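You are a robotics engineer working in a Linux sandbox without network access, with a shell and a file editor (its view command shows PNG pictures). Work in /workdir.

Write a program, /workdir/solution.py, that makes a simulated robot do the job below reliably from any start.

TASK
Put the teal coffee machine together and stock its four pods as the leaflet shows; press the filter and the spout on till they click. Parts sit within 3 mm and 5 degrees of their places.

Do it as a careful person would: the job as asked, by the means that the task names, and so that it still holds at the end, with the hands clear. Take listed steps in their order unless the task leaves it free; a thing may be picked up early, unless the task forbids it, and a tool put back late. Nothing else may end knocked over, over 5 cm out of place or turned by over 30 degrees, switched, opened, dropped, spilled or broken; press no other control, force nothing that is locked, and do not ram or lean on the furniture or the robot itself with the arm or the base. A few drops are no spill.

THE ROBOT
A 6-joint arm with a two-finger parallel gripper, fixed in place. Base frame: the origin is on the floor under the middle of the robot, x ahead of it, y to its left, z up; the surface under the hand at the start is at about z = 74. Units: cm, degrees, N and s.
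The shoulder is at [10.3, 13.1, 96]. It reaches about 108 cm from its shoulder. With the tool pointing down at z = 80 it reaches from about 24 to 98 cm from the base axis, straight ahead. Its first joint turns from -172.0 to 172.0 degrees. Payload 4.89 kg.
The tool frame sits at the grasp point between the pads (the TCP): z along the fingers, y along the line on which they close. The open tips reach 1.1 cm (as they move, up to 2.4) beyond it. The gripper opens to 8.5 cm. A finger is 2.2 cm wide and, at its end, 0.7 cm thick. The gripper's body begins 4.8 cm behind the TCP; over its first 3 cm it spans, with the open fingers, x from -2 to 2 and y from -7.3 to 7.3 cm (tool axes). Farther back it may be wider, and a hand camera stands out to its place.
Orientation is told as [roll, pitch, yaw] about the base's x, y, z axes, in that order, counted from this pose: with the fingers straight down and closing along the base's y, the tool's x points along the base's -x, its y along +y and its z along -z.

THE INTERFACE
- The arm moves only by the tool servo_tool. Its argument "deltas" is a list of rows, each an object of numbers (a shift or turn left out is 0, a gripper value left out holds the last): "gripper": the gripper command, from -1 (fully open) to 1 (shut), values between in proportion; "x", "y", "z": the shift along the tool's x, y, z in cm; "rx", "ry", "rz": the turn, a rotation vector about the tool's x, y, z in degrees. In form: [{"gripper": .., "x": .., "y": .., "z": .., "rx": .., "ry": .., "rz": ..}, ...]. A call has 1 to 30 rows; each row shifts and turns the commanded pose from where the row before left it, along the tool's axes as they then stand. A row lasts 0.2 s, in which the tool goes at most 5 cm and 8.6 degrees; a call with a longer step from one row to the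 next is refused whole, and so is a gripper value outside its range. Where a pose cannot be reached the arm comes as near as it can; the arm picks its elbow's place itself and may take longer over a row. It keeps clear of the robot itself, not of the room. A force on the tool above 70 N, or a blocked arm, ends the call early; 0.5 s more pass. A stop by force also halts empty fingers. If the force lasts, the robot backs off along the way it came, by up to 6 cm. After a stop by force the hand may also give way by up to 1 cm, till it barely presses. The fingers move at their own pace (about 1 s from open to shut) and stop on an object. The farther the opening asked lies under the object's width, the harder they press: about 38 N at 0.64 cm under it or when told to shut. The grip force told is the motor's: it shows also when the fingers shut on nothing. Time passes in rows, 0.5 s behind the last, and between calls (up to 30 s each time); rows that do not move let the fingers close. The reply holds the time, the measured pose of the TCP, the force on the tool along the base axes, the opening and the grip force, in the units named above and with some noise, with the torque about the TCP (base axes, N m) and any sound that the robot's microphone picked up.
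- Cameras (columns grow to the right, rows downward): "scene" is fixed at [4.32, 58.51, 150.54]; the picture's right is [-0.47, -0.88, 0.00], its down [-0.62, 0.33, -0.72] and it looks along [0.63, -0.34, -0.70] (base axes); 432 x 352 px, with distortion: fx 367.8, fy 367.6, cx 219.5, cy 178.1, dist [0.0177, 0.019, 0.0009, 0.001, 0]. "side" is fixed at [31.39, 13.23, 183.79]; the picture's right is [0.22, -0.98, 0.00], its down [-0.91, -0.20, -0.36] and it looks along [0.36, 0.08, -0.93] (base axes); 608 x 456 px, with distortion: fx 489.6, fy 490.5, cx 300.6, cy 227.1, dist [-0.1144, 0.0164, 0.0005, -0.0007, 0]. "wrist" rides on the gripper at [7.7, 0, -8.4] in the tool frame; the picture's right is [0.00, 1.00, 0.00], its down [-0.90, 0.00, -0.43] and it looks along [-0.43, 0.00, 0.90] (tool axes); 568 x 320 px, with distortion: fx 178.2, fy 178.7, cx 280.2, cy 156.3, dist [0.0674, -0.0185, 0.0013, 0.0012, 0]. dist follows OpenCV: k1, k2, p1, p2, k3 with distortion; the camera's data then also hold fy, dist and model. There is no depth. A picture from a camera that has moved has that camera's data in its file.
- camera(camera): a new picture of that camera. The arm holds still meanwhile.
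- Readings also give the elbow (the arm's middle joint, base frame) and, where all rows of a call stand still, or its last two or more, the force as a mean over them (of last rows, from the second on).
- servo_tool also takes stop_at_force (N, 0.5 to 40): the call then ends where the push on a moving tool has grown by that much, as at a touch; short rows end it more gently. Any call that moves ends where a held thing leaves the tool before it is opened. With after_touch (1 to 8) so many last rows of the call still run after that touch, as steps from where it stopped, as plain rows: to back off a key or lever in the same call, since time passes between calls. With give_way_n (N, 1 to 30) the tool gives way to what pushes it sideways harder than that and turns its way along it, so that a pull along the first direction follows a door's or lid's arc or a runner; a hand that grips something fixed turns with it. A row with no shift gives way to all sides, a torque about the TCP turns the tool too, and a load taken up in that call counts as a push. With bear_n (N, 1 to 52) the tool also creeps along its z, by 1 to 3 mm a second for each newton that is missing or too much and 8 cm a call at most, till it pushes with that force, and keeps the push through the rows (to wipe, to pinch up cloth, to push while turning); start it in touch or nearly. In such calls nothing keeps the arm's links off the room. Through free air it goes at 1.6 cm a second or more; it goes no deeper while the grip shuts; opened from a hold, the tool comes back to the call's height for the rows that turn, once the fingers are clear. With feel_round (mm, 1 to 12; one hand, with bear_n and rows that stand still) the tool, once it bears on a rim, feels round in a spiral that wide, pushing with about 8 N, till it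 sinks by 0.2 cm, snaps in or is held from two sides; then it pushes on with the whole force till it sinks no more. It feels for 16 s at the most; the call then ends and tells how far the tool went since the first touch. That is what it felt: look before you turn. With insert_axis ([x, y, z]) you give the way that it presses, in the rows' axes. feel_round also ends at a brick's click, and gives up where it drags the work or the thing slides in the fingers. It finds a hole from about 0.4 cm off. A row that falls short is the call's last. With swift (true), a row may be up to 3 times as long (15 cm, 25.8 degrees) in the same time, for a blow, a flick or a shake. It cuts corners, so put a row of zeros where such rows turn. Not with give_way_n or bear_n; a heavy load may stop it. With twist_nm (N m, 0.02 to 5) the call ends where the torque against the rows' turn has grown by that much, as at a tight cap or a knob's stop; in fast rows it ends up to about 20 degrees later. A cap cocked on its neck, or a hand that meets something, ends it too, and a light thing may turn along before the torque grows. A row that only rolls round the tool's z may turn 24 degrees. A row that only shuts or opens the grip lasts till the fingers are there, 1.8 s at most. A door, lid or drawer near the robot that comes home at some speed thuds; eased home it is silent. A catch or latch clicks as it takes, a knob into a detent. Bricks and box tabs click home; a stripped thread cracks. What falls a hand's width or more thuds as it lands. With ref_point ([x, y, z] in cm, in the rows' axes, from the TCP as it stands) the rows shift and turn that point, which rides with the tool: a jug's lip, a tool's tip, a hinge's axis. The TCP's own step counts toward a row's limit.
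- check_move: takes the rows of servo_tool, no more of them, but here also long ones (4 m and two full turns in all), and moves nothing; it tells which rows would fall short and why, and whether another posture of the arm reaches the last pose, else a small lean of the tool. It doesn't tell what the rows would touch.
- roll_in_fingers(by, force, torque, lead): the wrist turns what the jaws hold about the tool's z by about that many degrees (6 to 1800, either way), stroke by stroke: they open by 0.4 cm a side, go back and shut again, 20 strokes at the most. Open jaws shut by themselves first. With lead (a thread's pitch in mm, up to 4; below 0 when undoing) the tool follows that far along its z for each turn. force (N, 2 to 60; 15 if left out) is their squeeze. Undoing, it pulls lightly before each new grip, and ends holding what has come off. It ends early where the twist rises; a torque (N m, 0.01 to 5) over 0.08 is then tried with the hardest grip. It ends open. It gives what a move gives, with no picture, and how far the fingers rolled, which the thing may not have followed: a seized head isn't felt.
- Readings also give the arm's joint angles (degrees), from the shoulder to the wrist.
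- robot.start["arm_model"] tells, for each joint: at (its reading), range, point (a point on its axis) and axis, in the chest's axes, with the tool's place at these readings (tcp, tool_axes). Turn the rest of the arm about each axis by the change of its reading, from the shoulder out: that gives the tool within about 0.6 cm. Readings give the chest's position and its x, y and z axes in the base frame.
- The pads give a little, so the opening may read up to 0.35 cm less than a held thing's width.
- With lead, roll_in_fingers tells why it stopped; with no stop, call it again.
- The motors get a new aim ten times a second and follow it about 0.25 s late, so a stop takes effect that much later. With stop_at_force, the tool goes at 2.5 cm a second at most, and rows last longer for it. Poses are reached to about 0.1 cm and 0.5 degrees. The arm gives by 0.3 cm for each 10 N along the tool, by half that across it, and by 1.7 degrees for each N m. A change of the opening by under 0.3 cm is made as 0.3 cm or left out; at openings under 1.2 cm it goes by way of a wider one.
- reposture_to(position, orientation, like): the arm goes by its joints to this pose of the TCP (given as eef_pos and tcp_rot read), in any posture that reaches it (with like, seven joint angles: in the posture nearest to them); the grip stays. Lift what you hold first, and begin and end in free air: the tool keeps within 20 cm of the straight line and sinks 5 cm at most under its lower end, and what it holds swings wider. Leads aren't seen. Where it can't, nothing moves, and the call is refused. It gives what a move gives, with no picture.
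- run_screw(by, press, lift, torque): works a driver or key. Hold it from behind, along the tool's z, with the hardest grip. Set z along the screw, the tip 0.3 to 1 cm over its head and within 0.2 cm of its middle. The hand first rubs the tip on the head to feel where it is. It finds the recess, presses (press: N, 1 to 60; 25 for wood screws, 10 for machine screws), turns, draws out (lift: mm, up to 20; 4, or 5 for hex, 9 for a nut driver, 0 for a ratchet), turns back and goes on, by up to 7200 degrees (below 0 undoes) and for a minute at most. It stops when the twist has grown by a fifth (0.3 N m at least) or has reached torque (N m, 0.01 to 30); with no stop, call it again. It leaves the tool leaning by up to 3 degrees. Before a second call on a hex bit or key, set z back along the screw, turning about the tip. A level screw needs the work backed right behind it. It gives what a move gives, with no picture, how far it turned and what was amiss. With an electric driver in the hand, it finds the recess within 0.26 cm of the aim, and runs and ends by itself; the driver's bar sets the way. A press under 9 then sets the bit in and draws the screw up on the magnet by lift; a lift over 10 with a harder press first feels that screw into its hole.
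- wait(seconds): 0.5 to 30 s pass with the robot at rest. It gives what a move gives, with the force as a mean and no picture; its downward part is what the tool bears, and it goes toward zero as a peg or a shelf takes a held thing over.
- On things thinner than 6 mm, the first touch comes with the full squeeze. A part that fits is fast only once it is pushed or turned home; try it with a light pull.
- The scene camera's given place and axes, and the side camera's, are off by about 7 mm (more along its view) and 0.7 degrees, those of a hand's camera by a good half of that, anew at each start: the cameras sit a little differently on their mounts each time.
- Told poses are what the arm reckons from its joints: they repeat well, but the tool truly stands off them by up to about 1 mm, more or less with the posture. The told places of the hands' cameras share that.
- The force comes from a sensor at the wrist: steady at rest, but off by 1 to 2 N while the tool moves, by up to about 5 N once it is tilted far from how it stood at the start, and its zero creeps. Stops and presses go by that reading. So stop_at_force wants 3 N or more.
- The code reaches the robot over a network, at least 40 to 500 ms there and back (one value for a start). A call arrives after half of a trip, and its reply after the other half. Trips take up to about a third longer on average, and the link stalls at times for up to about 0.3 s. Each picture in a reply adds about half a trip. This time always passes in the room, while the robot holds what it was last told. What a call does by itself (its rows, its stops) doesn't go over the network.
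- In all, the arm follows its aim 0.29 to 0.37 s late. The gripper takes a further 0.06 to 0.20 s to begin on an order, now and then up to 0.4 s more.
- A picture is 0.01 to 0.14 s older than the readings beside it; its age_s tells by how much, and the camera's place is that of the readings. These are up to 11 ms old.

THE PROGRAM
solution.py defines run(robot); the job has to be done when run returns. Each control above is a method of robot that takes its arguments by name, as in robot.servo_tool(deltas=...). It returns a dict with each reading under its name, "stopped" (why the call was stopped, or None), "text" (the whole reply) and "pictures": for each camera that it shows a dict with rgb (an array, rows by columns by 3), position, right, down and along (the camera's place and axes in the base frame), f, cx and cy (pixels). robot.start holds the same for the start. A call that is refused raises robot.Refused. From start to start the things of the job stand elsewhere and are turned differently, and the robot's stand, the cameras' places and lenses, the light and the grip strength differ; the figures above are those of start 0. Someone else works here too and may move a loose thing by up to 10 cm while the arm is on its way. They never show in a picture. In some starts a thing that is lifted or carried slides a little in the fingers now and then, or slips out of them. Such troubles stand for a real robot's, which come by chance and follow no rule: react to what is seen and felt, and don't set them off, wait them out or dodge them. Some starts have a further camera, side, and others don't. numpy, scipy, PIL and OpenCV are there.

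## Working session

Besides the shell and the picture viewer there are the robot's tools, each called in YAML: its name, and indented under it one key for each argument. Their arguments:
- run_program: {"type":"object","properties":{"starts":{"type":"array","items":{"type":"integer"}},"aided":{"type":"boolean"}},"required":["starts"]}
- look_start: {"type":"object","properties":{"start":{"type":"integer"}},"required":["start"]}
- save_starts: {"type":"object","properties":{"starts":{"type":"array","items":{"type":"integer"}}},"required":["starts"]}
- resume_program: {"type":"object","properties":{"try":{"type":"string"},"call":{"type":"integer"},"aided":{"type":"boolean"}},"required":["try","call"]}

Start 0 reads:
clock: 0.0
eef_pos: [56.02, -2.42, 103.51]
tcp_rot: [0.0, 0.0, 0.0]
force: [0.0, 0.0, 0.0]
moment: [0.0, 0.0, 0.0]
gripper_width: 8.53
finger_force: 0.0
joint angles: [-18.3, 0.7, 0.0, 105.2, 106.0, 90.0, -18.3]
elbow: [6.69, 0.51, 138.49]
chest position: [0.01, -0.0, 96.0]
chest axes: [[1.0, 0.0, 0.0], [0.0, 1.0, 0.0], [0.0, 0.0, 1.0]]
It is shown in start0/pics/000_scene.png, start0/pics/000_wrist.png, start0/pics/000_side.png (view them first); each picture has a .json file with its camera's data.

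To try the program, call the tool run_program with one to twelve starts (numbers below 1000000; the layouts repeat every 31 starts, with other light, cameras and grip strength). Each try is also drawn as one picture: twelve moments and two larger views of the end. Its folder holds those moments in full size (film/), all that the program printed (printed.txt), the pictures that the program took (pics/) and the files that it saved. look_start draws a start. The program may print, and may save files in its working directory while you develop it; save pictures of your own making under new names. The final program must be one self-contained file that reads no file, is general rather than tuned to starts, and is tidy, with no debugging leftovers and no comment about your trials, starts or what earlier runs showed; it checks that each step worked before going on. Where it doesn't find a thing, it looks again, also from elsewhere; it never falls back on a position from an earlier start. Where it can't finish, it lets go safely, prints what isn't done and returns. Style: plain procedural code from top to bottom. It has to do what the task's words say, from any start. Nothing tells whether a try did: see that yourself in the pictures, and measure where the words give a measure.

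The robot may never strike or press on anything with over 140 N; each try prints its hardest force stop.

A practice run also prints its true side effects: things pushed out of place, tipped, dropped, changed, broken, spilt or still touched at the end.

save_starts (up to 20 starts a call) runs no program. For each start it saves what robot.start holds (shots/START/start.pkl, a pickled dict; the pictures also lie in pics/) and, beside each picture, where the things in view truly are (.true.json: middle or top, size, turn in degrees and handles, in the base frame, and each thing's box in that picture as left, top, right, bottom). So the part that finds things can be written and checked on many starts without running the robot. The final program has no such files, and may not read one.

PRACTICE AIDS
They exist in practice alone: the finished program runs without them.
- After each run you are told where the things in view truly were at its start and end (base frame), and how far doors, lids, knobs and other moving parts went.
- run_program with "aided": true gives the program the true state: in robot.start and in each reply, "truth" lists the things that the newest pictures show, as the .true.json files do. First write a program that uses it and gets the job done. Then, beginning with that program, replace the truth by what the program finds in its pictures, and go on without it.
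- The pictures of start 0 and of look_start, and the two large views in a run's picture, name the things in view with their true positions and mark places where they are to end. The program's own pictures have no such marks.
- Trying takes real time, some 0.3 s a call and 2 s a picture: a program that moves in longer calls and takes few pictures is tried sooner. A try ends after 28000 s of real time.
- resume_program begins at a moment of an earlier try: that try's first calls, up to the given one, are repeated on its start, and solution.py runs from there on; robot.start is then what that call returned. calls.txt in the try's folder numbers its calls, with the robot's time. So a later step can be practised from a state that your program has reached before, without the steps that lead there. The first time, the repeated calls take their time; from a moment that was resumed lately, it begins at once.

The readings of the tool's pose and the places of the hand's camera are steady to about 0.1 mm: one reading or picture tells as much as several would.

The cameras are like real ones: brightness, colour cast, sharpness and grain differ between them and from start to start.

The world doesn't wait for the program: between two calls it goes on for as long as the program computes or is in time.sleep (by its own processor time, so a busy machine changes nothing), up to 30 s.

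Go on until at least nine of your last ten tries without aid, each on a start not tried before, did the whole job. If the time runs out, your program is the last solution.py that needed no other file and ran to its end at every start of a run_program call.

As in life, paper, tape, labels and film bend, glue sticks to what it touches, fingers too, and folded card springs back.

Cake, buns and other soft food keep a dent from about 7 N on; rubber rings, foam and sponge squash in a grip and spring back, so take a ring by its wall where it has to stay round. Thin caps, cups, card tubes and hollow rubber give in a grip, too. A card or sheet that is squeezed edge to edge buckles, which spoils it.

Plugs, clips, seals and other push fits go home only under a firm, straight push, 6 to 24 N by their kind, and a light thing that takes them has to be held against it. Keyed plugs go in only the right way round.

```bash
cd /workdir; ls -laR . | head -50; for f in start0/pics/*.json; do echo $f; cat $f; echo; done; nproc; free -g; python3 -V
```

```text
.:
total 16
drwxr-xr-x  4 agent agent 4096 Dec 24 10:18 .
drwxr-xr-x 22 root  root  4096 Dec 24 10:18 ..
drwxr-xr-x  2 agent agent 4096 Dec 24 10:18 pics
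drwxr-xr-x  3 agent agent 4096 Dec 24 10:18 start0

./pics:
total 8
drwxr-xr-x 2 agent agent 4096 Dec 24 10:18 .
drwxr-xr-x 4 agent agent 4096 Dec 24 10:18 ..

./start0:
total 12
drwxr-xr-x 3 agent agent 4096 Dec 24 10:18 .
drwxr-xr-x 4 agent agent 4096 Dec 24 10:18 ..
drwxr-xr-x 2 agent agent 4096 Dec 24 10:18 pics

./start0/pics:
total 900
drwxr-xr-x 2 agent agent   4096 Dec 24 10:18 .
drwxr-xr-x 3 agent agent   4096 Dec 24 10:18 ..
-rw-r--r-- 1 agent agent    269 Jan  1  1970 000_scene.json
-rw-r--r-- 1 agent agent 255478 Jan  1  1970 000_scene.png
-rw-r--r-- 1 agent agent    274 Jan  1  1970 000_side.json
-rw-r--r-- 1 agent agent 400129 Jan  1  1970 000_side.png
-rw-r--r-- 1 agent agent    267 Jan  1  1970 000_wrist.json
-rw-r--r-- 1 agent agent 237599 Jan  1  1970 000_wrist.png
start0/pics/000_scene.json
{"position": [4.32, 58.51, 150.54], "right": [-0.4749, -0.88, 0.0], "down": [-0.6151, 0.3319, -0.7152], "along": [0.6294, -0.3396, -0.6989], "f": 367.8, "cx": 219.5, "cy": 178.1, "fy": 367.6, "dist": [0.0177, 0.019, 0.0009, 0.001, 0], "model": "radial", "age_s": 0.107}
start0/pics/000_side.json
{"position": [31.39, 13.23, 183.79], "right": [0.2179, -0.976, 0.0], "down": [-0.9088, -0.2029, -0.3646], "along": [0.3558, 0.0794, -0.9312], "f": 489.6, "cx": 300.6, "cy": 227.1, "fy": 490.5, "dist": [-0.1144, 0.0164, 0.0005, -0.0007, 0], "model": "radial", "age_s": 0.119}
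start0/pics/000_wrist.json
{"position": [48.4, -2.46, 112.02], "right": [-0.0017, 1.0, 0.0014], "down": [0.9029, 0.001, 0.4299], "along": [0.4299, 0.002, -0.9029], "f": 178.2, "cx": 280.2, "cy": 156.3, "fy": 178.7, "dist": [0.0674, -0.0185, 0.0013, 0.0012, 0], "model": "radial", "age_s": 0.12}
2
               total        used        free      shared  buff/cache   available
Mem:               3           0           3           0           0           3
Swap:              0           0           0
Python 3.13.15
```

View /workdir/start0/pics/000_scene.png

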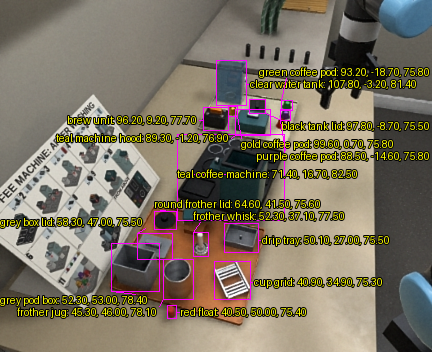

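View /workdir/start0/pics/000_wrist.png

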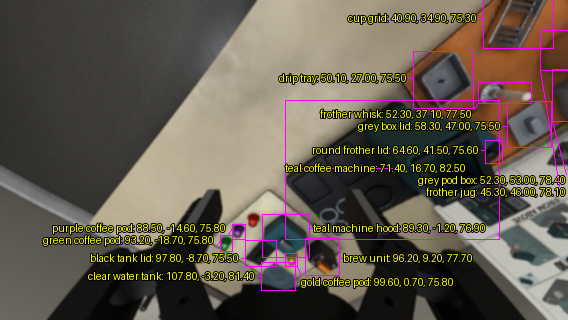

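View /workdir/start0/pics/000_side.png

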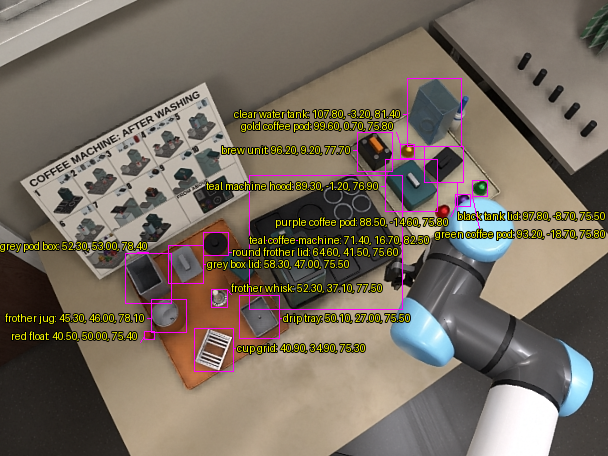

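save_starts:
  starts: [0,1,2,3,4,5,6,7,8,9,10,11,12,13,14,15]

```text
shots/0: start.pkl, pics/000_scene.true.json, pics/000_wrist.true.json, pics/000_side.true.json
shots/1: start.pkl, pics/000_scene.true.json, pics/000_wrist.true.json, pics/000_side.true.json
shots/2: start.pkl, pics/000_scene.true.json, pics/000_wrist.true.json, pics/000_side.true.json
shots/3: start.pkl, pics/000_scene.true.json, pics/000_wrist.true.json, pics/000_side.true.json
shots/4: start.pkl, pics/000_scene.true.json, pics/000_wrist.true.json, pics/000_side.true.json
shots/5: start.pkl, pics/000_scene.true.json, pics/000_wrist.true.json, pics/000_side.true.json
shots/6: start.pkl, pics/000_scene.true.json, pics/000_wrist.true.json, pics/000_side.true.json
shots/7: start.pkl, pics/000_scene.true.json, pics/000_wrist.true.json, pics/000_side.true.json
shots/8: start.pkl, pics/000_scene.true.json, pics/000_wrist.true.json, pics/000_side.true.json
shots/9: start.pkl, pics/000_scene.true.json, pics/000_wrist.true.json, pics/000_side.true.json
shots/10: start.pkl, pics/000_scene.true.json, pics/000_wrist.true.json, pics/000_side.true.json
shots/11: start.pkl, pics/000_scene.true.json, pics/000_wrist.true.json, pics/000_side.true.json
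shots/12: start.pkl, pics/000_scene.true.json, pics/000_wrist.true.json, pics/000_side.true.json
shots/13: start.pkl, pics/000_scene.true.json, pics/000_wrist.true.json, pics/000_side.true.json
shots/14: start.pkl, pics/000_scene.true.json, pics/000_wrist.true.json, pics/000_side.true.json
shots/15: start.pkl, pics/000_scene.true.json, pics/000_wrist.true.json, pics/000_side.true.json
```

save_starts:
  starts: [16,17,18,19,20,21,22,23,24,25,26,27,28,29,30]

```text
shots/16: start.pkl, pics/000_scene.true.json, pics/000_wrist.true.json, pics/000_side.true.json
shots/17: start.pkl, pics/000_scene.true.json, pics/000_wrist.true.json, pics/000_side.true.json
shots/18: start.pkl, pics/000_scene.true.json, pics/000_wrist.true.json, pics/000_side.true.json
shots/19: start.pkl, pics/000_scene.true.json, pics/000_wrist.true.json, pics/000_side.true.json
shots/20: start.pkl, pics/000_scene.true.json, pics/000_wrist.true.json, pics/000_side.true.json
shots/21: start.pkl, pics/000_scene.true.json, pics/000_wrist.true.json, pics/000_side.true.json
shots/22: start.pkl, pics/000_scene.true.json, pics/000_wrist.true.json, pics/000_side.true.json
shots/23: start.pkl, pics/000_scene.true.json, pics/000_wrist.true.json, pics/000_side.true.json
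shots/24: start.pkl, pics/000_scene.true.json, pics/000_wrist.true.json, pics/000_side.true.json
shots/25: start.pkl, pics/000_scene.true.json, pics/000_wrist.true.json, pics/000_side.true.json
shots/26: start.pkl, pics/000_scene.true.json, pics/000_wrist.true.json, pics/000_side.true.json
shots/27: start.pkl, pics/000_scene.true.json, pics/000_wrist.true.json, pics/000_side.true.json
shots/28: start.pkl, pics/000_scene.true.json, pics/000_wrist.true.json, pics/000_side.true.json
shots/29: start.pkl, pics/000_scene.true.json, pics/000_wrist.true.json, pics/000_side.true.json
shots/30: start.pkl, pics/000_scene.true.json, pics/000_wrist.true.json, pics/000_side.true.json
```

```bash
cd /workdir; ls -R shots/0; cat shots/0/pics/000_side.true.json; python3 -c "
import pickle
d=pickle.load(open('shots/0/start.pkl','rb'))
for k,v in d.items():
    if k=='pictures':
        for c,p in v.items(): print(c,{a:(b if a!='rgb' else b.shape) for a,b in p.items()})
    else: print(k,v)
"; pip list 2>/dev/null; which gcc g++ cc
```

```text
shots/0:
pics
start.pkl

shots/0/pics:
000_scene.json
000_scene.png
000_scene.true.json
000_side.json
000_side.png
000_side.true.json
000_wrist.json
000_wrist.png
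000_wrist.true.json
{"time_s": 0.0, "things": [{"name": "teal coffee machine", "centre": [71.4, 16.7, 82.5], "size": [29.2, 23.6, 17.0], "yaw": 130.0, "tilt": 0, "foot_top_z": [74.0, 91.0], "box": [249, 175, 402, 309]}, {"name": "drip tray", "centre": [50.1, 27.0, 75.5], "size": [5.8, 7.6, 2.2], "yaw": -45.0, "tilt": 0, "foot_top_z": [74.4, 76.6], "box": [239, 295, 279, 338]}, {"name": "red float", "centre": [40.5, 50.0, 75.4], "size": [1.6, 1.6, 2.8], "yaw": 172.0, "tilt": 0, "foot_top_z": [74.0, 76.8], "box": [144, 331, 154, 339]}, {"name": "cup grid", "centre": [40.9, 34.9, 75.3], "size": [5.8, 7.6, 1.7], "yaw": -96.0, "tilt": 1, "foot_top_z": [74.4, 76.2], "box": [194, 328, 233, 371]}, {"name": "grey pod box", "centre": [52.3, 53.0, 78.4], "size": [5.6, 8.0, 8.0], "yaw": -45.0, "tilt": 0, "foot_top_z": [74.4, 82.4], "box": [125, 253, 171, 303]}, {"name": "grey box lid", "centre": [58.3, 47.0, 75.5], "size": [5.6, 8.0, 2.3], "yaw": -45.0, "tilt": 0, "foot_top_z": [74.4, 76.7], "box": [168, 245, 203, 283]}, {"name": "frother jug", "centre": [45.3, 46.0, 78.1], "size": [5.8, 5.8, 7.5], "yaw": -45.0, "tilt": 0, "foot_top_z": [74.4, 81.9], "box": [151, 299, 186, 332]}, {"name": "frother whisk", "centre": [52.3, 37.1, 77.5], "size": [3.8, 3.8, 6.2], "yaw": -18.0, "tilt": 0, "foot_top_z": [74.4, 80.6], "box": [211, 289, 227, 307]}, {"name": "round frother lid", "centre": [64.6, 41.5, 75.6], "size": [5.8, 5.8, 2.4], "yaw": -45.0, "tilt": 0, "foot_top_z": [74.4, 76.8], "box": [203, 232, 228, 255]}, {"name": "clear water tank", "centre": [107.8, -3.2, 81.4], "size": [5.8, 9.4, 14.0], "yaw": -45.0, "tilt": 0, "foot_top_z": [74.4, 88.4], "box": [407, 78, 461, 146]}, {"name": "black tank lid", "centre": [97.8, -8.7, 75.5], "size": [5.8, 9.4, 2.3], "yaw": 55.0, "tilt": 0, "foot_top_z":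 [74.4, 76.7], "box": [424, 146, 463, 182]}, {"name": "brew unit", "centre": [96.2, 9.2, 77.7], "size": [5.1, 7.5, 6.6], "yaw": -45.0, "tilt": 0, "foot_top_z": [74.4, 81.0], "box": [357, 132, 392, 171]}, {"name": "teal machine hood", "centre": [89.3, -1.2, 76.9], "size": [8.0, 10.4, 5.1], "yaw": -45.0, "tilt": 0, "foot_top_z": [74.4, 79.5], "box": [385, 159, 437, 211]}, {"name": "gold coffee pod", "centre": [99.6, 0.7, 75.8], "size": [3.7, 3.7, 2.8], "yaw": -134.0, "tilt": 0, "foot_top_z": [74.4, 77.2], "box": [400, 144, 414, 158]}, {"name": "purple coffee pod", "centre": [88.5, -14.6, 75.8], "size": [3.7, 3.7, 2.8], "yaw": 165.0, "tilt": 0, "foot_top_z": [74.4, 77.2], "box": [455, 194, 470, 206]}, {"name": "green coffee pod", "centre": [93.2, -18.7, 75.8], "size": [3.7, 3.7, 2.8], "yaw": -45.0, "tilt": 0, "foot_top_z": [74.4, 77.2], "box": [472, 180, 487, 196]}]}stopped None
text clock: 0.0
eef_pos: [56.02, -2.42, 103.51]
tcp_rot: [0.0, 0.0, 0.0]
force: [0.0, 0.0, 0.0]
moment: [0.0, 0.0, 0.0]
gripper_width: 8.53
finger_force: 0.0
joint angles: [-18.3, 0.7, 0.0, 105.2, 106.0, 90.0, -18.3]
elbow: [6.69, 0.51, 138.49]
chest position: [0.01, -0.0, 96.0]
chest axes: [[1.0, 0.0, 0.0], [0.0, 1.0, 0.0], [0.0, 0.0, 1.0]]
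clock 0.0
eef_pos [56.02, -2.42, 103.51]
tcp_rot [0.0, 0.0, 0.0]
force [0.0, 0.0, 0.0]
moment [0.0, 0.0, 0.0]
gripper_width 8.53
finger_force 0.0
joint angles [-18.3, 0.7, 0.0, 105.2, 106.0, 90.0, -18.3]
elbow [6.69, 0.51, 138.49]
chest position [0.01, -0.0, 96.0]
chest axes [[1.0, 0.0, 0.0], [0.0, 1.0, 0.0], [0.0, 0.0, 1.0]]
scene {'position': array([  4.32,  58.51, 150.54]), 'right': array([-0.4749, -0.88  ,  0.    ]), 'down': array([-0.6151,  0.3319, -0.7152]), 'along': array([ 0.6294, -0.3396, -0.6989]), 'f': 367.8, 'cx': 219.5, 'cy': 178.1, 'fy': 367.6, 'dist': array([0.0177, 0.019 , 0.0009, 0.001 , 0.    ]), 'model': 'radial', 'age_s': 0.107, 'rgb': (352, 432, 3)}
wrist {'position': array([ 48.4 ,  -2.46, 112.02]), 'right': array([-0.0017,  1.    ,  0.0014]), 'down': array([0.9029, 0.001 , 0.4299]), 'along': array([ 0.4299,  0.002 , -0.9029]), 'f': 178.2, 'cx': 280.2, 'cy': 156.3, 'fy': 178.7, 'dist': array([ 0.0674, -0.0185,  0.0013,  0.0012,  0.    ]), 'model': 'radial', 'age_s': 0.12, 'rgb': (320, 568, 3)}
side {'position': array([ 31.39,  13.23, 183.79]), 'right': array([ 0.2179, -0.976 ,  0.    ]), 'down': array([-0.9088, -0.2029, -0.3646]), 'along': array([ 0.3558,  0.0794, -0.9312]), 'f': 489.6, 'cx': 300.6, 'cy': 227.1, 'fy': 490.5, 'dist': array([-0.1144,  0.0164,  0.0005, -0.0007,  0.    ]), 'model': 'radial', 'age_s': 0.119, 'rgb': (456, 608, 3)}
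arm_model {'at': [-18.28, 0.74, 0.0, 105.24, 106.0, 90.02, -18.27], 'range': [[-170.0, 170.0], [-95.0, 112.0], [0.0, 0.0], [2.0, 164.0], [-66.0, 273.0], [-170.0, 170.0], [-175.0, 175.0]], 'point': [[6.0, 0.0, 0.0], [10.33, 13.1, 0.0], [10.33, 13.1, 0.0], [6.74, 0.49, 42.5], [42.52, -11.33, 31.71], [46.51, 0.73, 31.71], [56.01, -2.41, 21.71]], 'axis': [[0.0, 0.0, 1.0], [0.3137, 0.9495, 0.0], [0.0, 0.0, 0.0], [0.3137, 0.9495, 0.0], [-0.3137, -0.9495, 0.0], [-0.9495, 0.3137, -0.0004], [0.0003, -0.0004, -1.0]], 'slides': [False, False, False, False, False, False, False], 'tcp': [56.01, -2.42, 7.51], 'tool_axes': [[-1.0, 0.0003, -0.0003], [0.0003, 1.0, -0.0004], [0.0003, -0.0004, -1.0]]}which: no gcc in (/usr/local/sbin:/usr/local/bin:/usr/sbin:/usr/bin:/sbin:/bin)
which: no g++ in (/usr/local/sbin:/usr/local/bin:/usr/sbin:/usr/bin:/sbin:/bin)
which: no cc in (/usr/local/sbin:/usr/local/bin:/usr/sbin:/usr/bin:/sbin:/bin)
```

```bash
cd /workdir; python3 -c "
import numpy,scipy,cv2,PIL;print(numpy.__version__,scipy.__version__,cv2.__version__,PIL.__version__)
import sys,os
for p in sys.path:
    if 'site' in p and os.path.isdir(p): print(os.listdir(p))
"; mkdir -p v; python3 -c "
from PIL import Image
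import glob
for s in range(31):
    print(s,[ (f.split('_')[-1],Image.open(f).size) for f in sorted(glob.glob(f'shots/{s}/pics/*.png'))])
im=Image.open('shots/0/pics/000_side.png');im.resize((im.width*3,im.height*3),Image.LANCZOS).save('v/a.png')
im=Image.open('shots/0/pics/000_scene.png');im.resize((im.width*3,im.height*3),Image.LANCZOS).save('v/b.png')
"
```

```text
2.3.5 1.16.1 4.12.0 12.3.0
['numpy.libs', 'mujoco', 'glfw', 'absl', 'numpy', 'mujoco.libs', 'pyopengl-3.1.10.dist-info', 'scipy', 'scipy-1.16.1.dist-info', 'pillow-12.3.0.dist-info', 'fsspec-2024.12.0.dist-info', 'fsspec', 'numpy-2.3.5.dist-info', 'importlib_resources', 'absl_py-2.2.2.dist-info', 'etils', 'glfw-2.10.0.dist-info', 'OpenGL', 'zipp', 'mujoco-3.10.0.dist-info', '__pycache__', 'PIL', 'pillow.libs', 'etils-1.12.0.dist-info', 'typing_extensions-4.15.0.dist-info', 'typing_extensions.py', 'importlib_resources-6.4.4.dist-info', 'zipp-3.21.0.dist-info', 'scipy.libs']
0 [('scene.png', (432, 352)), ('side.png', (608, 456)), ('wrist.png', (568, 320))]
1 [('scene.png', (432, 352)), ('side.png', (608, 456)), ('wrist.png', (568, 320))]
2 [('scene.png', (432, 352)), ('side.png', (608, 456)), ('wrist.png', (568, 320))]
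3 [('scene.png', (432, 352)), ('side.png', (608, 456)), ('wrist.png', (568, 320))]
4 [('scene.png', (432, 352)), ('side.png', (608, 456)), ('wrist.png', (568, 320))]
5 [('scene.png', (432, 352)), ('side.png', (608, 456)), ('wrist.png', (568, 320))]
6 [('scene.png', (432, 352)), ('side.png', (608, 456)), ('wrist.png', (568, 320))]
7 [('scene.png', (432, 352)), ('side.png', (608, 456)), ('wrist.png', (568, 320))]
8 [('scene.png', (432, 352)), ('side.png', (608, 456)), ('wrist.png', (568, 320))]
9 [('scene.png', (432, 352)), ('side.png', (608, 456)), ('wrist.png', (568, 320))]
10 [('scene.png', (432, 352)), ('side.png', (608, 456)), ('wrist.png', (568, 320))]
11 [('scene.png', (432, 352)), ('side.png', (608, 456)), ('wrist.png', (568, 320))]
12 [('scene.png', (432, 352)), ('side.png', (608, 456)), ('wrist.png', (568, 320))]
13 [('scene.png', (432, 352)), ('side.png', (608, 456)), ('wrist.png', (568, 320))]
14 [('scene.png', (432, 352)), ('side.png', (608, 456)), ('wrist.png', (568, 320))]
15 [('scene.png', (432, 352)), ('side.png', (608, 456)), ('wrist.png', (568, 320))]
16 [('scene.png', (432, 352)), ('side.png', (608, 456)), ('wrist.png', (568, 320))]
17 [('scene.png', (432, 352)), ('side.png', (608, 456)), ('wrist.png', (568, 320))]
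18 [('scene.png', (432, 352)), ('side.png', (608, 456)), ('wrist.png', (568, 320))]
19 [('scene.png', (432, 352)), ('side.png', (608, 456)), ('wrist.png', (568, 320))]
20 [('scene.png', (432, 352)), ('side.png', (608, 456)), ('wrist.png', (568, 320))]
21 [('scene.png', (432, 352)), ('side.png', (608, 456)), ('wrist.png', (568, 320))]
22 [('scene.png', (432, 352)), ('side.png', (608, 456)), ('wrist.png', (568, 320))]
23 [('scene.png', (432, 352)), ('side.png', (608, 456)), ('wrist.png', (568, 320))]
24 [('scene.png', (432, 352)), ('side.png', (608, 456)), ('wrist.png', (568, 320))]
25 [('scene.png', (432, 352)), ('side.png', (608, 456)), ('wrist.png', (568, 320))]
26 [('scene.png', (432, 352)), ('side.png', (608, 456)), ('wrist.png', (568, 320))]
27 [('scene.png', (432, 352)), ('side.png', (608, 456)), ('wrist.png', (568, 320))]
28 [('scene.png', (432, 352)), ('side.png', (608, 456)), ('wrist.png', (568, 320))]
29 [('scene.png', (432, 352)), ('side.png', (608, 456)), ('wrist.png', (568, 320))]
30 [('scene.png', (432, 352)), ('side.png', (608, 456)), ('wrist.png', (568, 320))]
```

View /workdir/v/a.png

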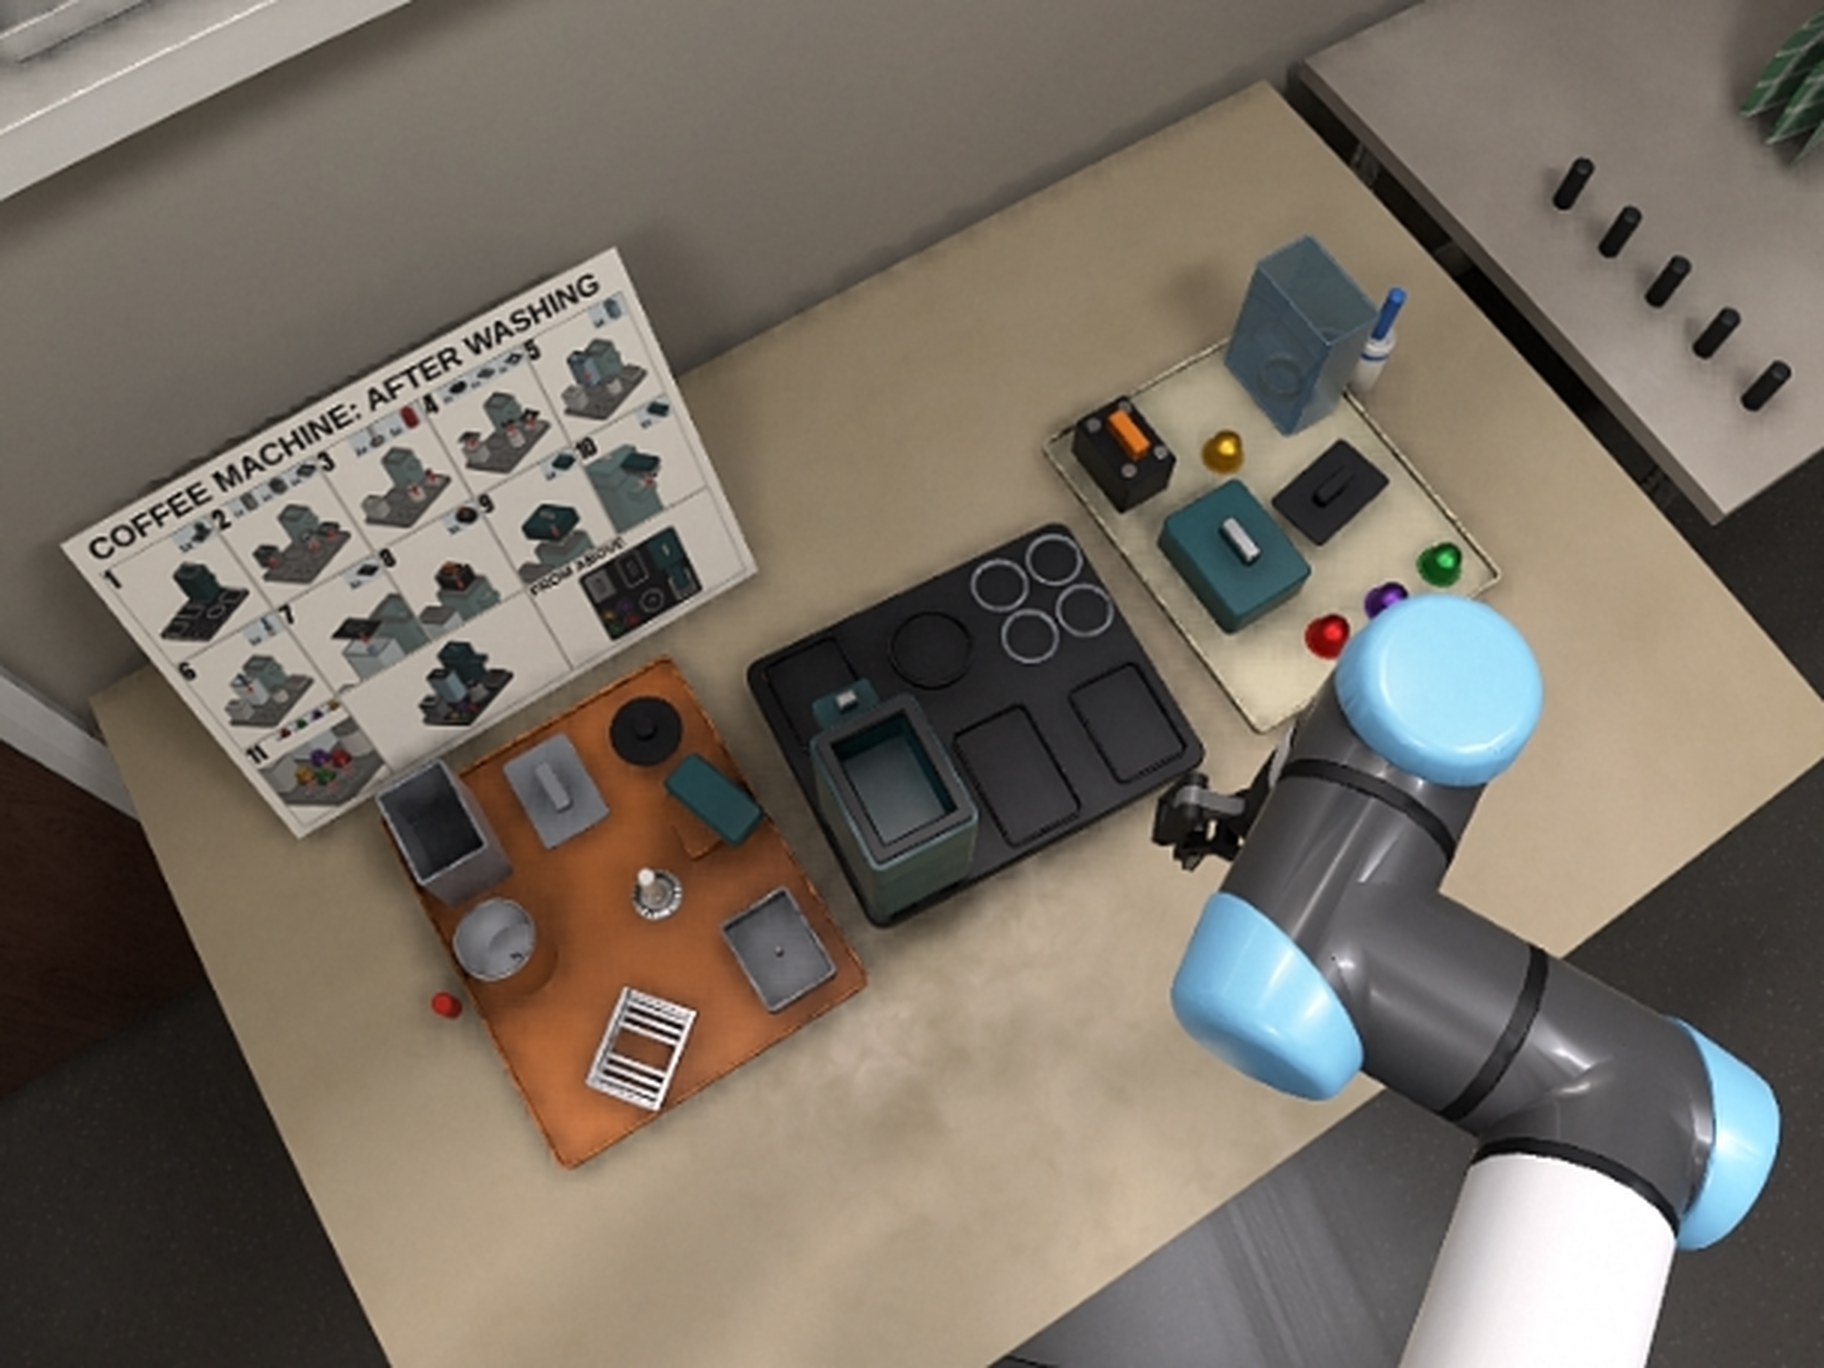

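View /workdir/v/b.png

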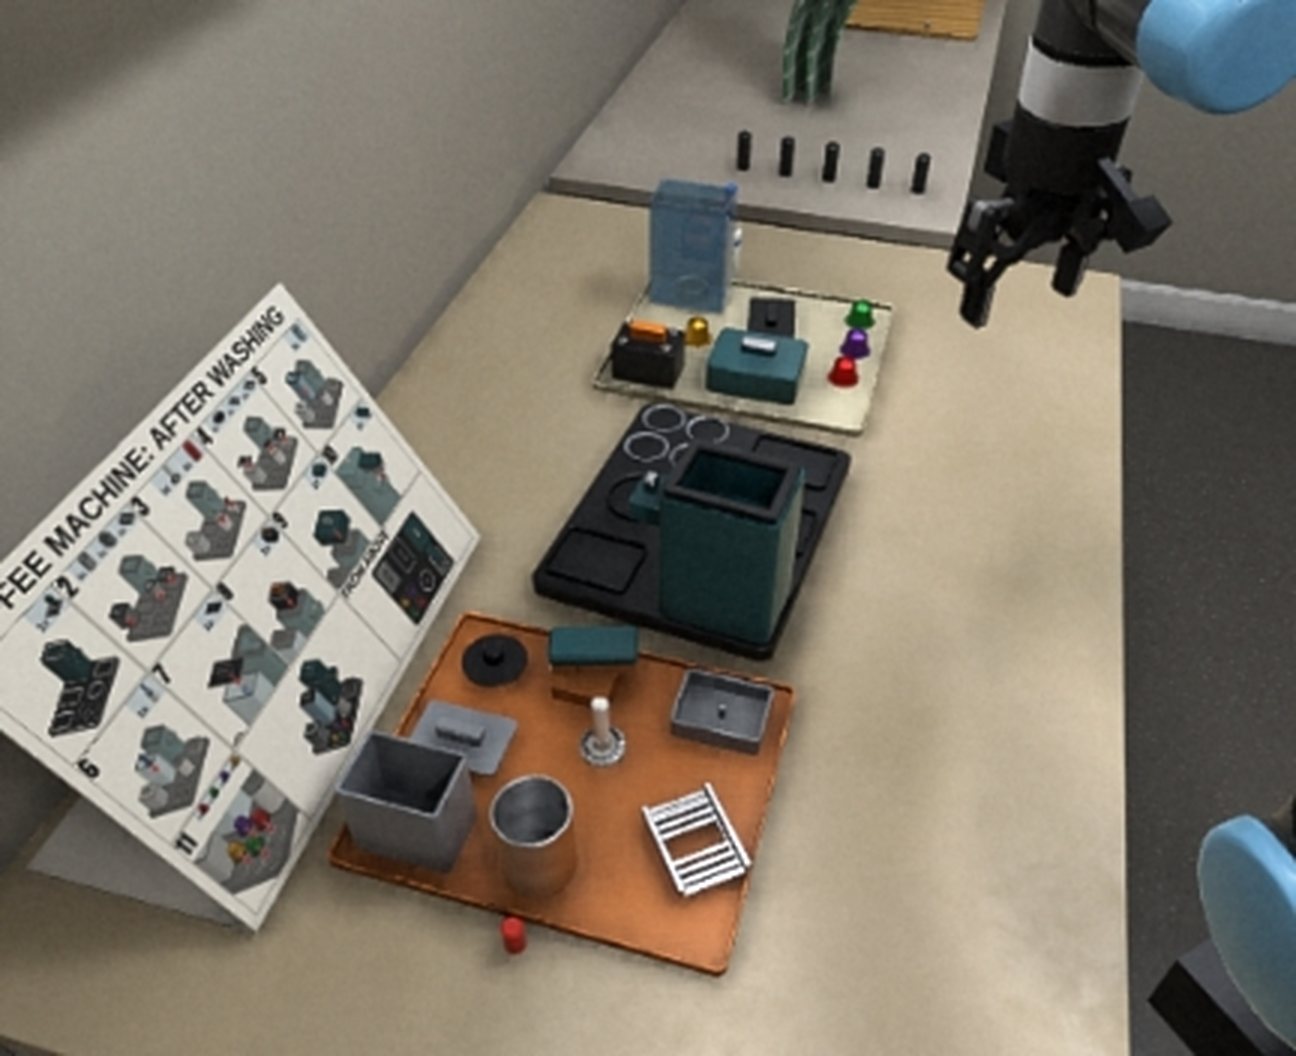

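```bash
cd /workdir; cat > mont.py <<'E'
import sys
from PIL import Image, ImageDraw
def mont(files,out,cols=3,scale=1.0,labels=None):
    ims=[Image.open(f).convert('RGB') if isinstance(f,str) else Image.fromarray(f) for f in files]
    ims=[i.resize((int(i.width*scale),int(i.height*scale)),Image.LANCZOS) for i in ims]
    w=max(i.width for i in ims);h=max(i.height for i in ims)
    rows=(len(ims)+cols-1)//cols
    M=Image.new('RGB',(w*cols,h*rows))
    for k,i in enumerate(ims):
        d=ImageDraw.Draw(i);d.text((3,3),str(labels[k] if labels else (files[k] if isinstance(files[k],str) else k))[-40:],fill=(255,255,0))
        M.paste(i,((k%cols)*w,(k//cols)*h))
    M.save(out)
if __name__=='__main__':
    mont(sys.argv[4:],sys.argv[1],int(sys.argv[2]),float(sys.argv[3]))
E
python3 mont.py v/a.png 3 1 shots/{1,2,3,4,5,6,7,8,9}/pics/000_side.png
python3 -c "
import json,pickle
for s in range(31):
    T={}
    for c in ['scene','side','wrist']:
        for t in json.load(open(f'shots/{s}/pics/000_{c}.true.json'))['things']: T[t['name']]=t
    d=pickle.load(open(f'shots/{s}/start.pkl','rb'))
    m=T.get('teal coffee machine')
    print(s,len(T),m['centre'],m['yaw'],m['size'],m['foot_top_z'],d['eef_pos'],d['tcp_rot'],d['chest position'],d['pictures']['scene']['position'])
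names={}
for s in range(31):
    for c in ['scene','side','wrist']:
        for t in json.load(open(f'shots/{s}/pics/000_{c}.true.json'))['things']: names.setdefault((t['name'],tuple(t['size'])),set()).add(s)
for k,v in sorted(names.items()): print(k,len(v))
"
```

```text
0 16 [71.4, 16.7, 82.5] 130.0 [29.2, 23.6, 17.0] [74.0, 91.0] [56.02, -2.42, 103.51] [0.0, 0.0, 0.0] [0.01, -0.0, 96.0] [  4.32  58.51 150.54]
1 16 [70.5, 15.7, 82.5] 34.0 [29.2, 23.6, 17.0] [74.0, 91.0] [48.59, 33.2, 109.18] [0.0, 0.0, 0.2] [0.01, -0.0, 96.0] [ -2.85  41.48 149.73]
2 16 [73.4, 23.1, 82.5] -44.0 [29.2, 23.6, 17.0] [74.0, 91.0] [24.02, 39.07, 108.76] [-0.2, -0.2, 0.5] [0.0, 0.0, 95.99] [ 77.83 -51.03 157.38]
3 16 [64.7, 28.6, 82.5] -47.0 [29.2, 23.6, 17.0] [74.0, 91.0] [53.63, 16.25, 101.87] [0.2, 0.1, 0.1] [-0.0, 0.0, 96.0] [103.6  -75.45 162.48]
4 16 [70.7, 21.1, 82.5] -42.0 [29.2, 23.6, 17.0] [74.0, 91.0] [50.12, 7.78, 111.93] [0.0, 0.0, 0.0] [-0.03, 0.01, 96.01] [ 13.82  49.6  166.84]
5 16 [78.2, 31.3, 82.5] -41.0 [29.2, 23.6, 17.0] [74.0, 91.0] [38.28, 30.42, 109.88] [-0.1, 0.1, 0.0] [0.01, -0.01, 95.99] [ 81.3  -39.16 162.05]
6 16 [58.8, -34.9, 82.5] -10.0 [29.2, 23.6, 17.0] [74.0, 91.0] [56.03, -1.12, 103.49] [0.0, 0.0, 0.0] [0.01, 0.0, 95.99] [  19.78 -107.96  143.68]
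7 16 [58.6, -37.6, 82.5] -89.0 [29.2, 23.6, 17.0] [74.0, 91.0] [46.4, -35.68, 110.12] [0.0, 0.1, 0.0] [0.01, 0.0, 95.99] [ 19.53  52.31 182.67]
8 16 [68.5, 20.5, 82.5] 49.0 [29.2, 23.6, 17.0] [74.0, 91.0] [39.98, 31.45, 110.36] [0.0, 0.0, 0.0] [-0.01, -0.01, 96.0] [ 81.72 -75.17 232.69]
9 16 [76.3, 14.1, 82.5] -38.0 [29.2, 23.6, 17.0] [74.0, 91.0] [44.43, -10.93, 102.81] [0.0, 0.0, 0.0] [-0.0, 0.02, 95.99] [ 77.85 -91.23 182.99]
10 16 [66.2, 26.7, 82.5] -44.0 [29.2, 23.6, 17.0] [74.0, 91.0] [50.57, -10.9, 102.83] [0.0, 0.0, 0.0] [-0.0, 0.01, 95.99] [  5.42  39.05 170.94]
11 16 [58.7, -30.1, 82.5] -90.0 [29.2, 23.6, 17.0] [74.0, 91.0] [43.19, -35.9, 112.27] [0.0, 0.0, 0.1] [0.01, 0.01, 95.99] [  8.9   32.68 201.22]
12 16 [68.5, 18.8, 82.5] -45.0 [29.2, 23.6, 17.0] [74.0, 91.0] [56.33, -19.7, 105.72] [0.0, 0.0, 0.0] [-0.0, -0.01, 96.01] [ 72.87 -41.02 172.6 ]
13 16 [55.8, -38.8, 82.5] -95.0 [29.2, 23.6, 17.0] [74.0, 91.0] [31.18, -56.04, 102.43] [0.0, 0.0, 0.1] [-0.01, 0.02, 96.01] [ 36.48  14.89 168.47]
14 16 [73.5, 31.1, 82.5] -45.0 [29.2, 23.6, 17.0] [74.0, 91.0] [45.15, -9.77, 105.21] [0.0, 0.0, 0.0] [0.0, 0.0, 96.02] [-32.23  47.68 187.25]
15 16 [73.6, 17.5, 82.5] -49.0 [29.2, 23.6, 17.0] [74.0, 91.0] [60.82, 6.84, 108.76] [0.0, -0.1, 0.0] [0.01, -0.01, 96.0] [  2.52  39.68 156.12]
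16 16 [67.2, 25.3, 82.5] -50.0 [29.2, 23.6, 17.0] [74.0, 91.0] [50.56, -12.92, 108.67] [-0.1, 0.0, 0.1] [0.01, -0.01, 95.98] [-11.53  44.83 160.89]
17 16 [61.9, 20.9, 82.5] 49.0 [29.2, 23.6, 17.0] [74.0, 91.0] [59.7, -3.74, 107.74] [0.0, 0.0, -0.1] [0.0, 0.0, 96.0] [-10.17  57.34 142.44]
18 16 [69.0, 14.4, 82.5] 23.0 [29.2, 23.6, 17.0] [74.0, 91.0] [58.01, 19.55, 106.99] [-0.1, 0.0, -0.1] [-0.01, -0.01, 96.01] [ 88.49 -78.64 181.88]
19 16 [71.0, 31.8, 82.5] 34.0 [29.2, 23.6, 17.0] [74.0, 91.0] [50.47, 35.94, 110.11] [0.0, -0.1, 0.0] [-0.01, 0.02, 95.99] [ 68.9  -61.14 188.53]
20 16 [68.3, 28.0, 82.5] -48.0 [29.2, 23.6, 17.0] [74.0, 91.0] [55.98, 2.29, 102.21] [0.0, 0.0, -0.1] [0.02, -0.0, 95.99] [ -7.63  70.07 145.08]
21 16 [67.9, 27.3, 82.5] -43.0 [29.2, 23.6, 17.0] [74.0, 91.0] [19.47, 39.54, 108.36] [0.1, 0.0, 0.0] [-0.01, -0.01, 95.98] [ 81.89 -53.93 192.79]
22 16 [78.3, 29.5, 82.5] -43.0 [29.2, 23.6, 17.0] [74.0, 91.0] [52.44, 20.86, 110.43] [0.0, 0.0, 0.0] [0.01, -0.01, 95.99] [ 86.54 -40.25 161.36]
23 16 [69.5, 22.2, 82.5] -46.0 [29.2, 23.6, 17.0] [74.0, 91.0] [51.14, -20.9, 106.26] [0.0, 0.0, -0.1] [0.0, -0.0, 95.99] [ 88.94 -68.02 148.49]
24 16 [63.1, -11.7, 82.5] 180.0 [29.2, 23.6, 17.0] [74.0, 91.0] [52.17, 20.53, 105.38] [0.0, 0.0, 0.0] [0.0, 0.02, 95.99] [ 15.41 -72.51 158.36]
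25 16 [69.7, 29.0, 82.5] -38.0 [29.2, 23.6, 17.0] [74.0, 91.0] [43.89, 31.49, 108.21] [-0.1, 0.0, 0.0] [-0.01, -0.0, 96.02] [ 67.3  -81.28 170.51]
26 16 [65.6, 24.5, 82.5] -40.0 [29.2, 23.6, 17.0] [74.0, 91.0] [27.97, 45.78, 110.6] [0.0, 0.0, 0.0] [0.0, 0.0, 96.0] [ 88.11 -45.69 162.05]
27 16 [54.8, -36.0, 82.5] -171.0 [29.2, 23.6, 17.0] [74.0, 91.0] [52.74, -24.1, 104.29] [-0.1, 0.1, 0.1] [-0.01, 0.01, 95.99] [ -19.87 -116.34  171.89]
28 16 [54.9, -39.9, 82.5] -168.0 [29.2, 23.6, 17.0] [74.0, 91.0] [55.17, -10.13, 109.67] [0.0, 0.1, 0.1] [-0.02, -0.0, 96.01] [  -8.18 -111.28  188.67]
29 16 [67.3, 19.1, 82.5] -44.0 [29.2, 23.6, 17.0] [74.0, 91.0] [53.38, -23.14, 106.88] [-0.1, 0.0, 0.0] [0.01, 0.01, 96.0] [ 67.97 -50.4  172.81]
30 16 [70.4, 29.5, 82.5] -49.0 [29.2, 23.6, 17.0] [74.0, 91.0] [51.76, 17.42, 111.01] [0.0, 0.0, 0.0] [0.01, 0.01, 96.0] [ 64.84 -57.15 140.99]
('black tank lid', (5.8, 9.4, 2.3)) 31
('brew unit', (5.1, 7.5, 6.6)) 31
('clear water tank', (5.8, 9.4, 14.0)) 31
('cup grid', (5.8, 7.6, 1.7)) 31
('drip tray', (5.8, 7.6, 2.2)) 31
('frother jug', (5.8, 5.8, 7.5)) 31
('frother whisk', (3.8, 3.8, 6.2)) 31
('gold coffee pod', (3.7, 3.7, 2.8)) 31
('green coffee pod', (3.7, 3.7, 2.8)) 31
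('grey box lid', (5.6, 8.0, 2.3)) 31
('grey pod box', (5.6, 8.0, 8.0)) 31
('purple coffee pod', (3.7, 3.7, 2.8)) 31
('red float', (1.6, 1.6, 2.8)) 31
('round frother lid', (5.8, 5.8, 2.4)) 31
('teal coffee machine', (29.2, 23.6, 17.0)) 31
('teal machine hood', (8.0, 10.4, 5.1)) 31
```

View /workdir/v/a.png

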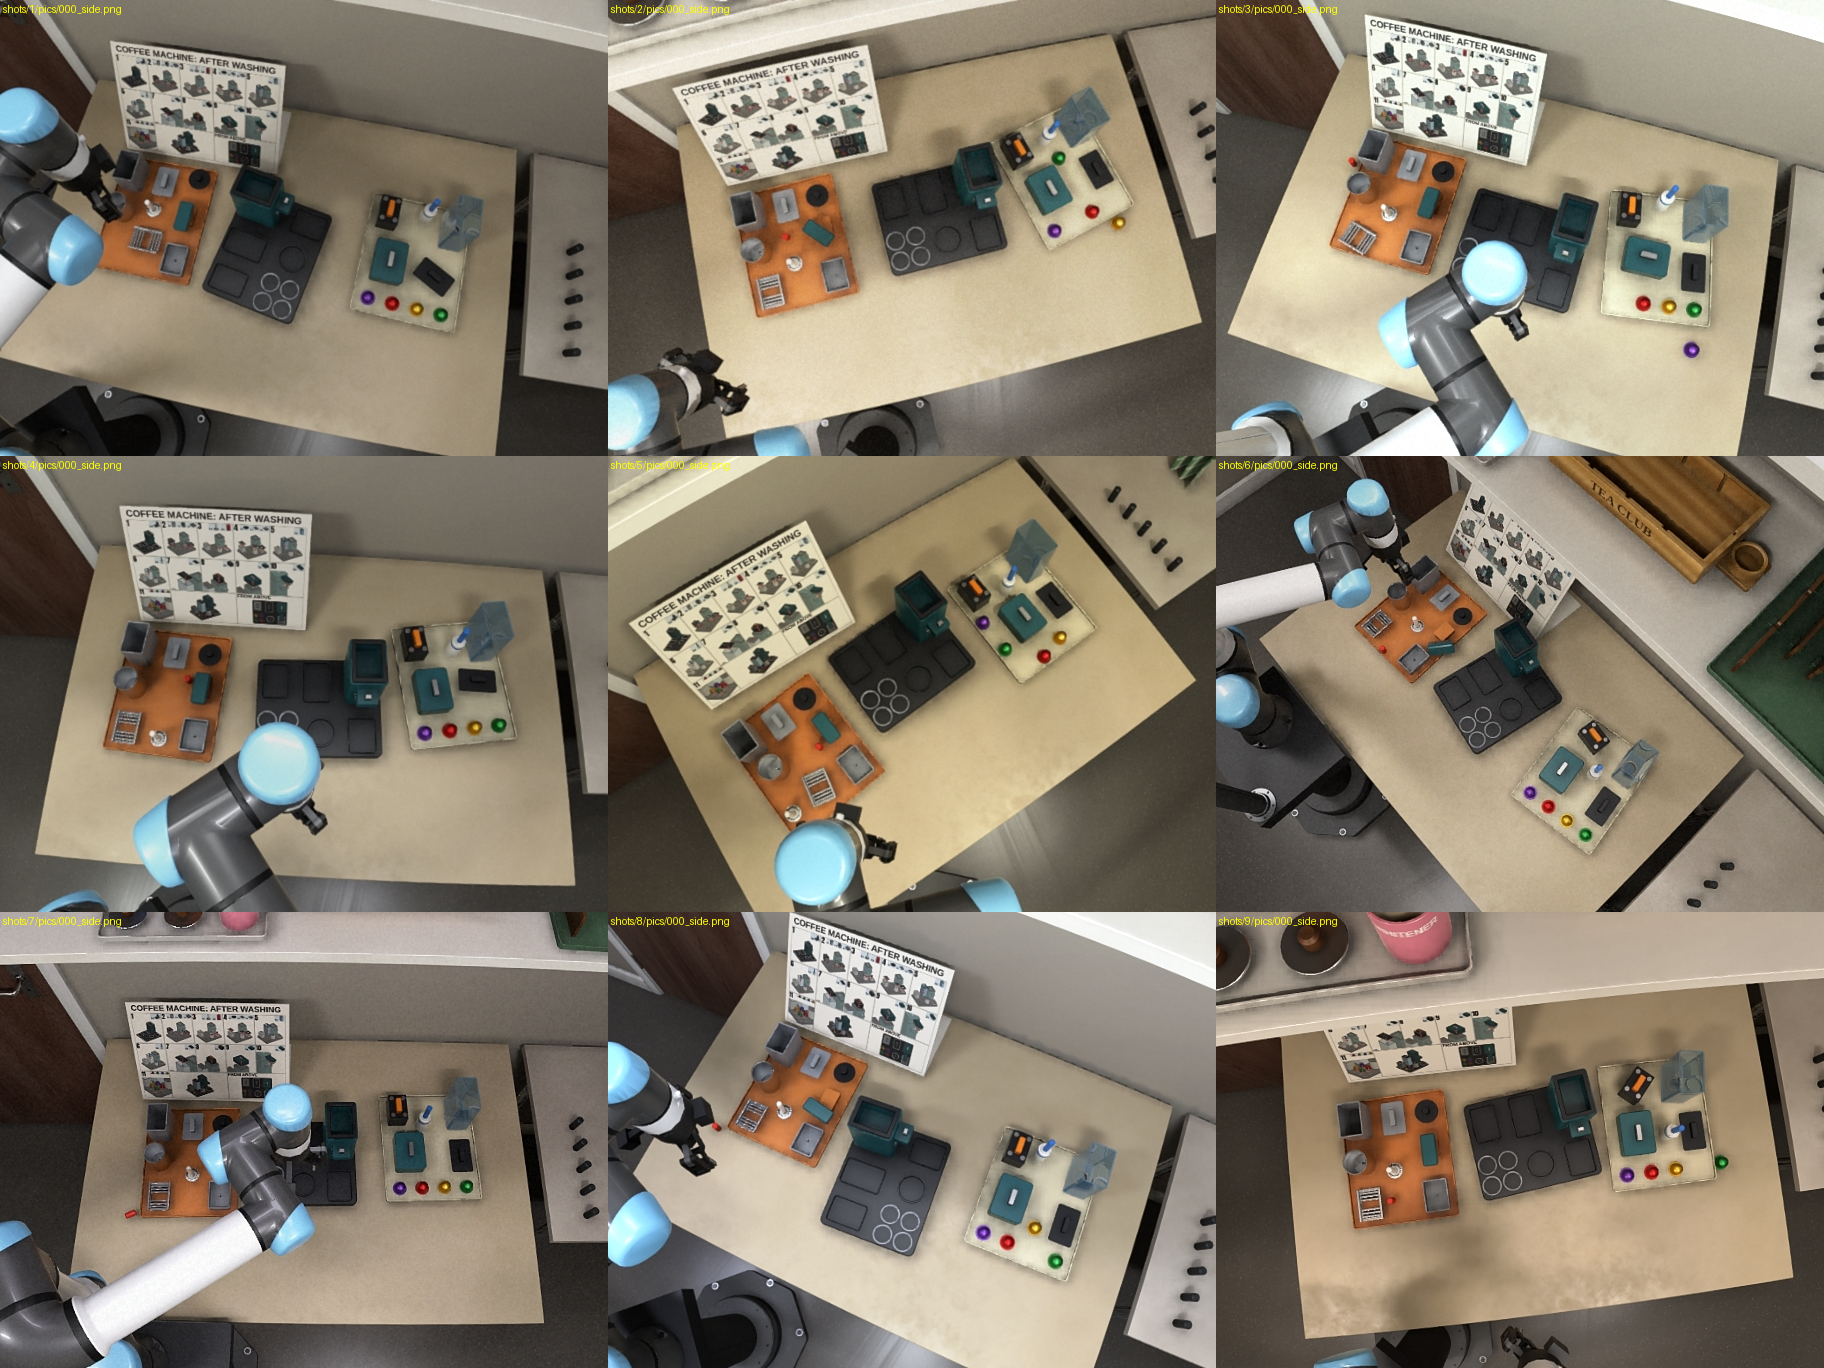

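```bash
cd /workdir; python3 mont.py v/a.png 3 1 shots/{10,11,12,13,14,15,16,17,18}/pics/000_side.png;python3 mont.py v/b.png 3 1 shots/{19,20,21,22,23,24,25,26,27,28,29,30}/pics/000_side.png
python3 -c "
import json,pickle
for s in range(31):
    T={}
    for c in ['scene','side','wrist']:
        for t in json.load(open(f'shots/{s}/pics/000_{c}.true.json'))['things']: T[t['name']]=t
    print(s,[(k,t['tilt'],t['foot_top_z']) for k,t in T.items() if t['tilt']>1 or t['foot_top_z'][0] not in (74.4,74.0)], [k for k,t in T.items() if t['foot_top_z'][0]==74.0 and 'machine' not in k])
"
```

```text
0 [] ['red float']
1 [] ['red float']
2 [] ['gold coffee pod']
3 [] ['red float', 'purple coffee pod']
4 [] []
5 [] []
6 [] []
7 [('red float', 88, [73.7, 75.9])] []
8 [] ['red float']
9 [] ['green coffee pod']
10 [] []
11 [] ['red float']
12 [] ['red float']
13 [] ['gold coffee pod']
14 [] ['red float', 'frother whisk']
15 [] ['red float', 'green coffee pod']
16 [] ['frother whisk']
17 [] []
18 [] ['frother whisk']
19 [] ['green coffee pod']
20 [] ['frother whisk']
21 [] []
22 [] ['red float']
23 [] []
24 [] ['red float']
25 [] []
26 [] ['gold coffee pod', 'green coffee pod']
27 [] []
28 [] ['red float']
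29 [] ['red float', 'green coffee pod']
30 [] []
```

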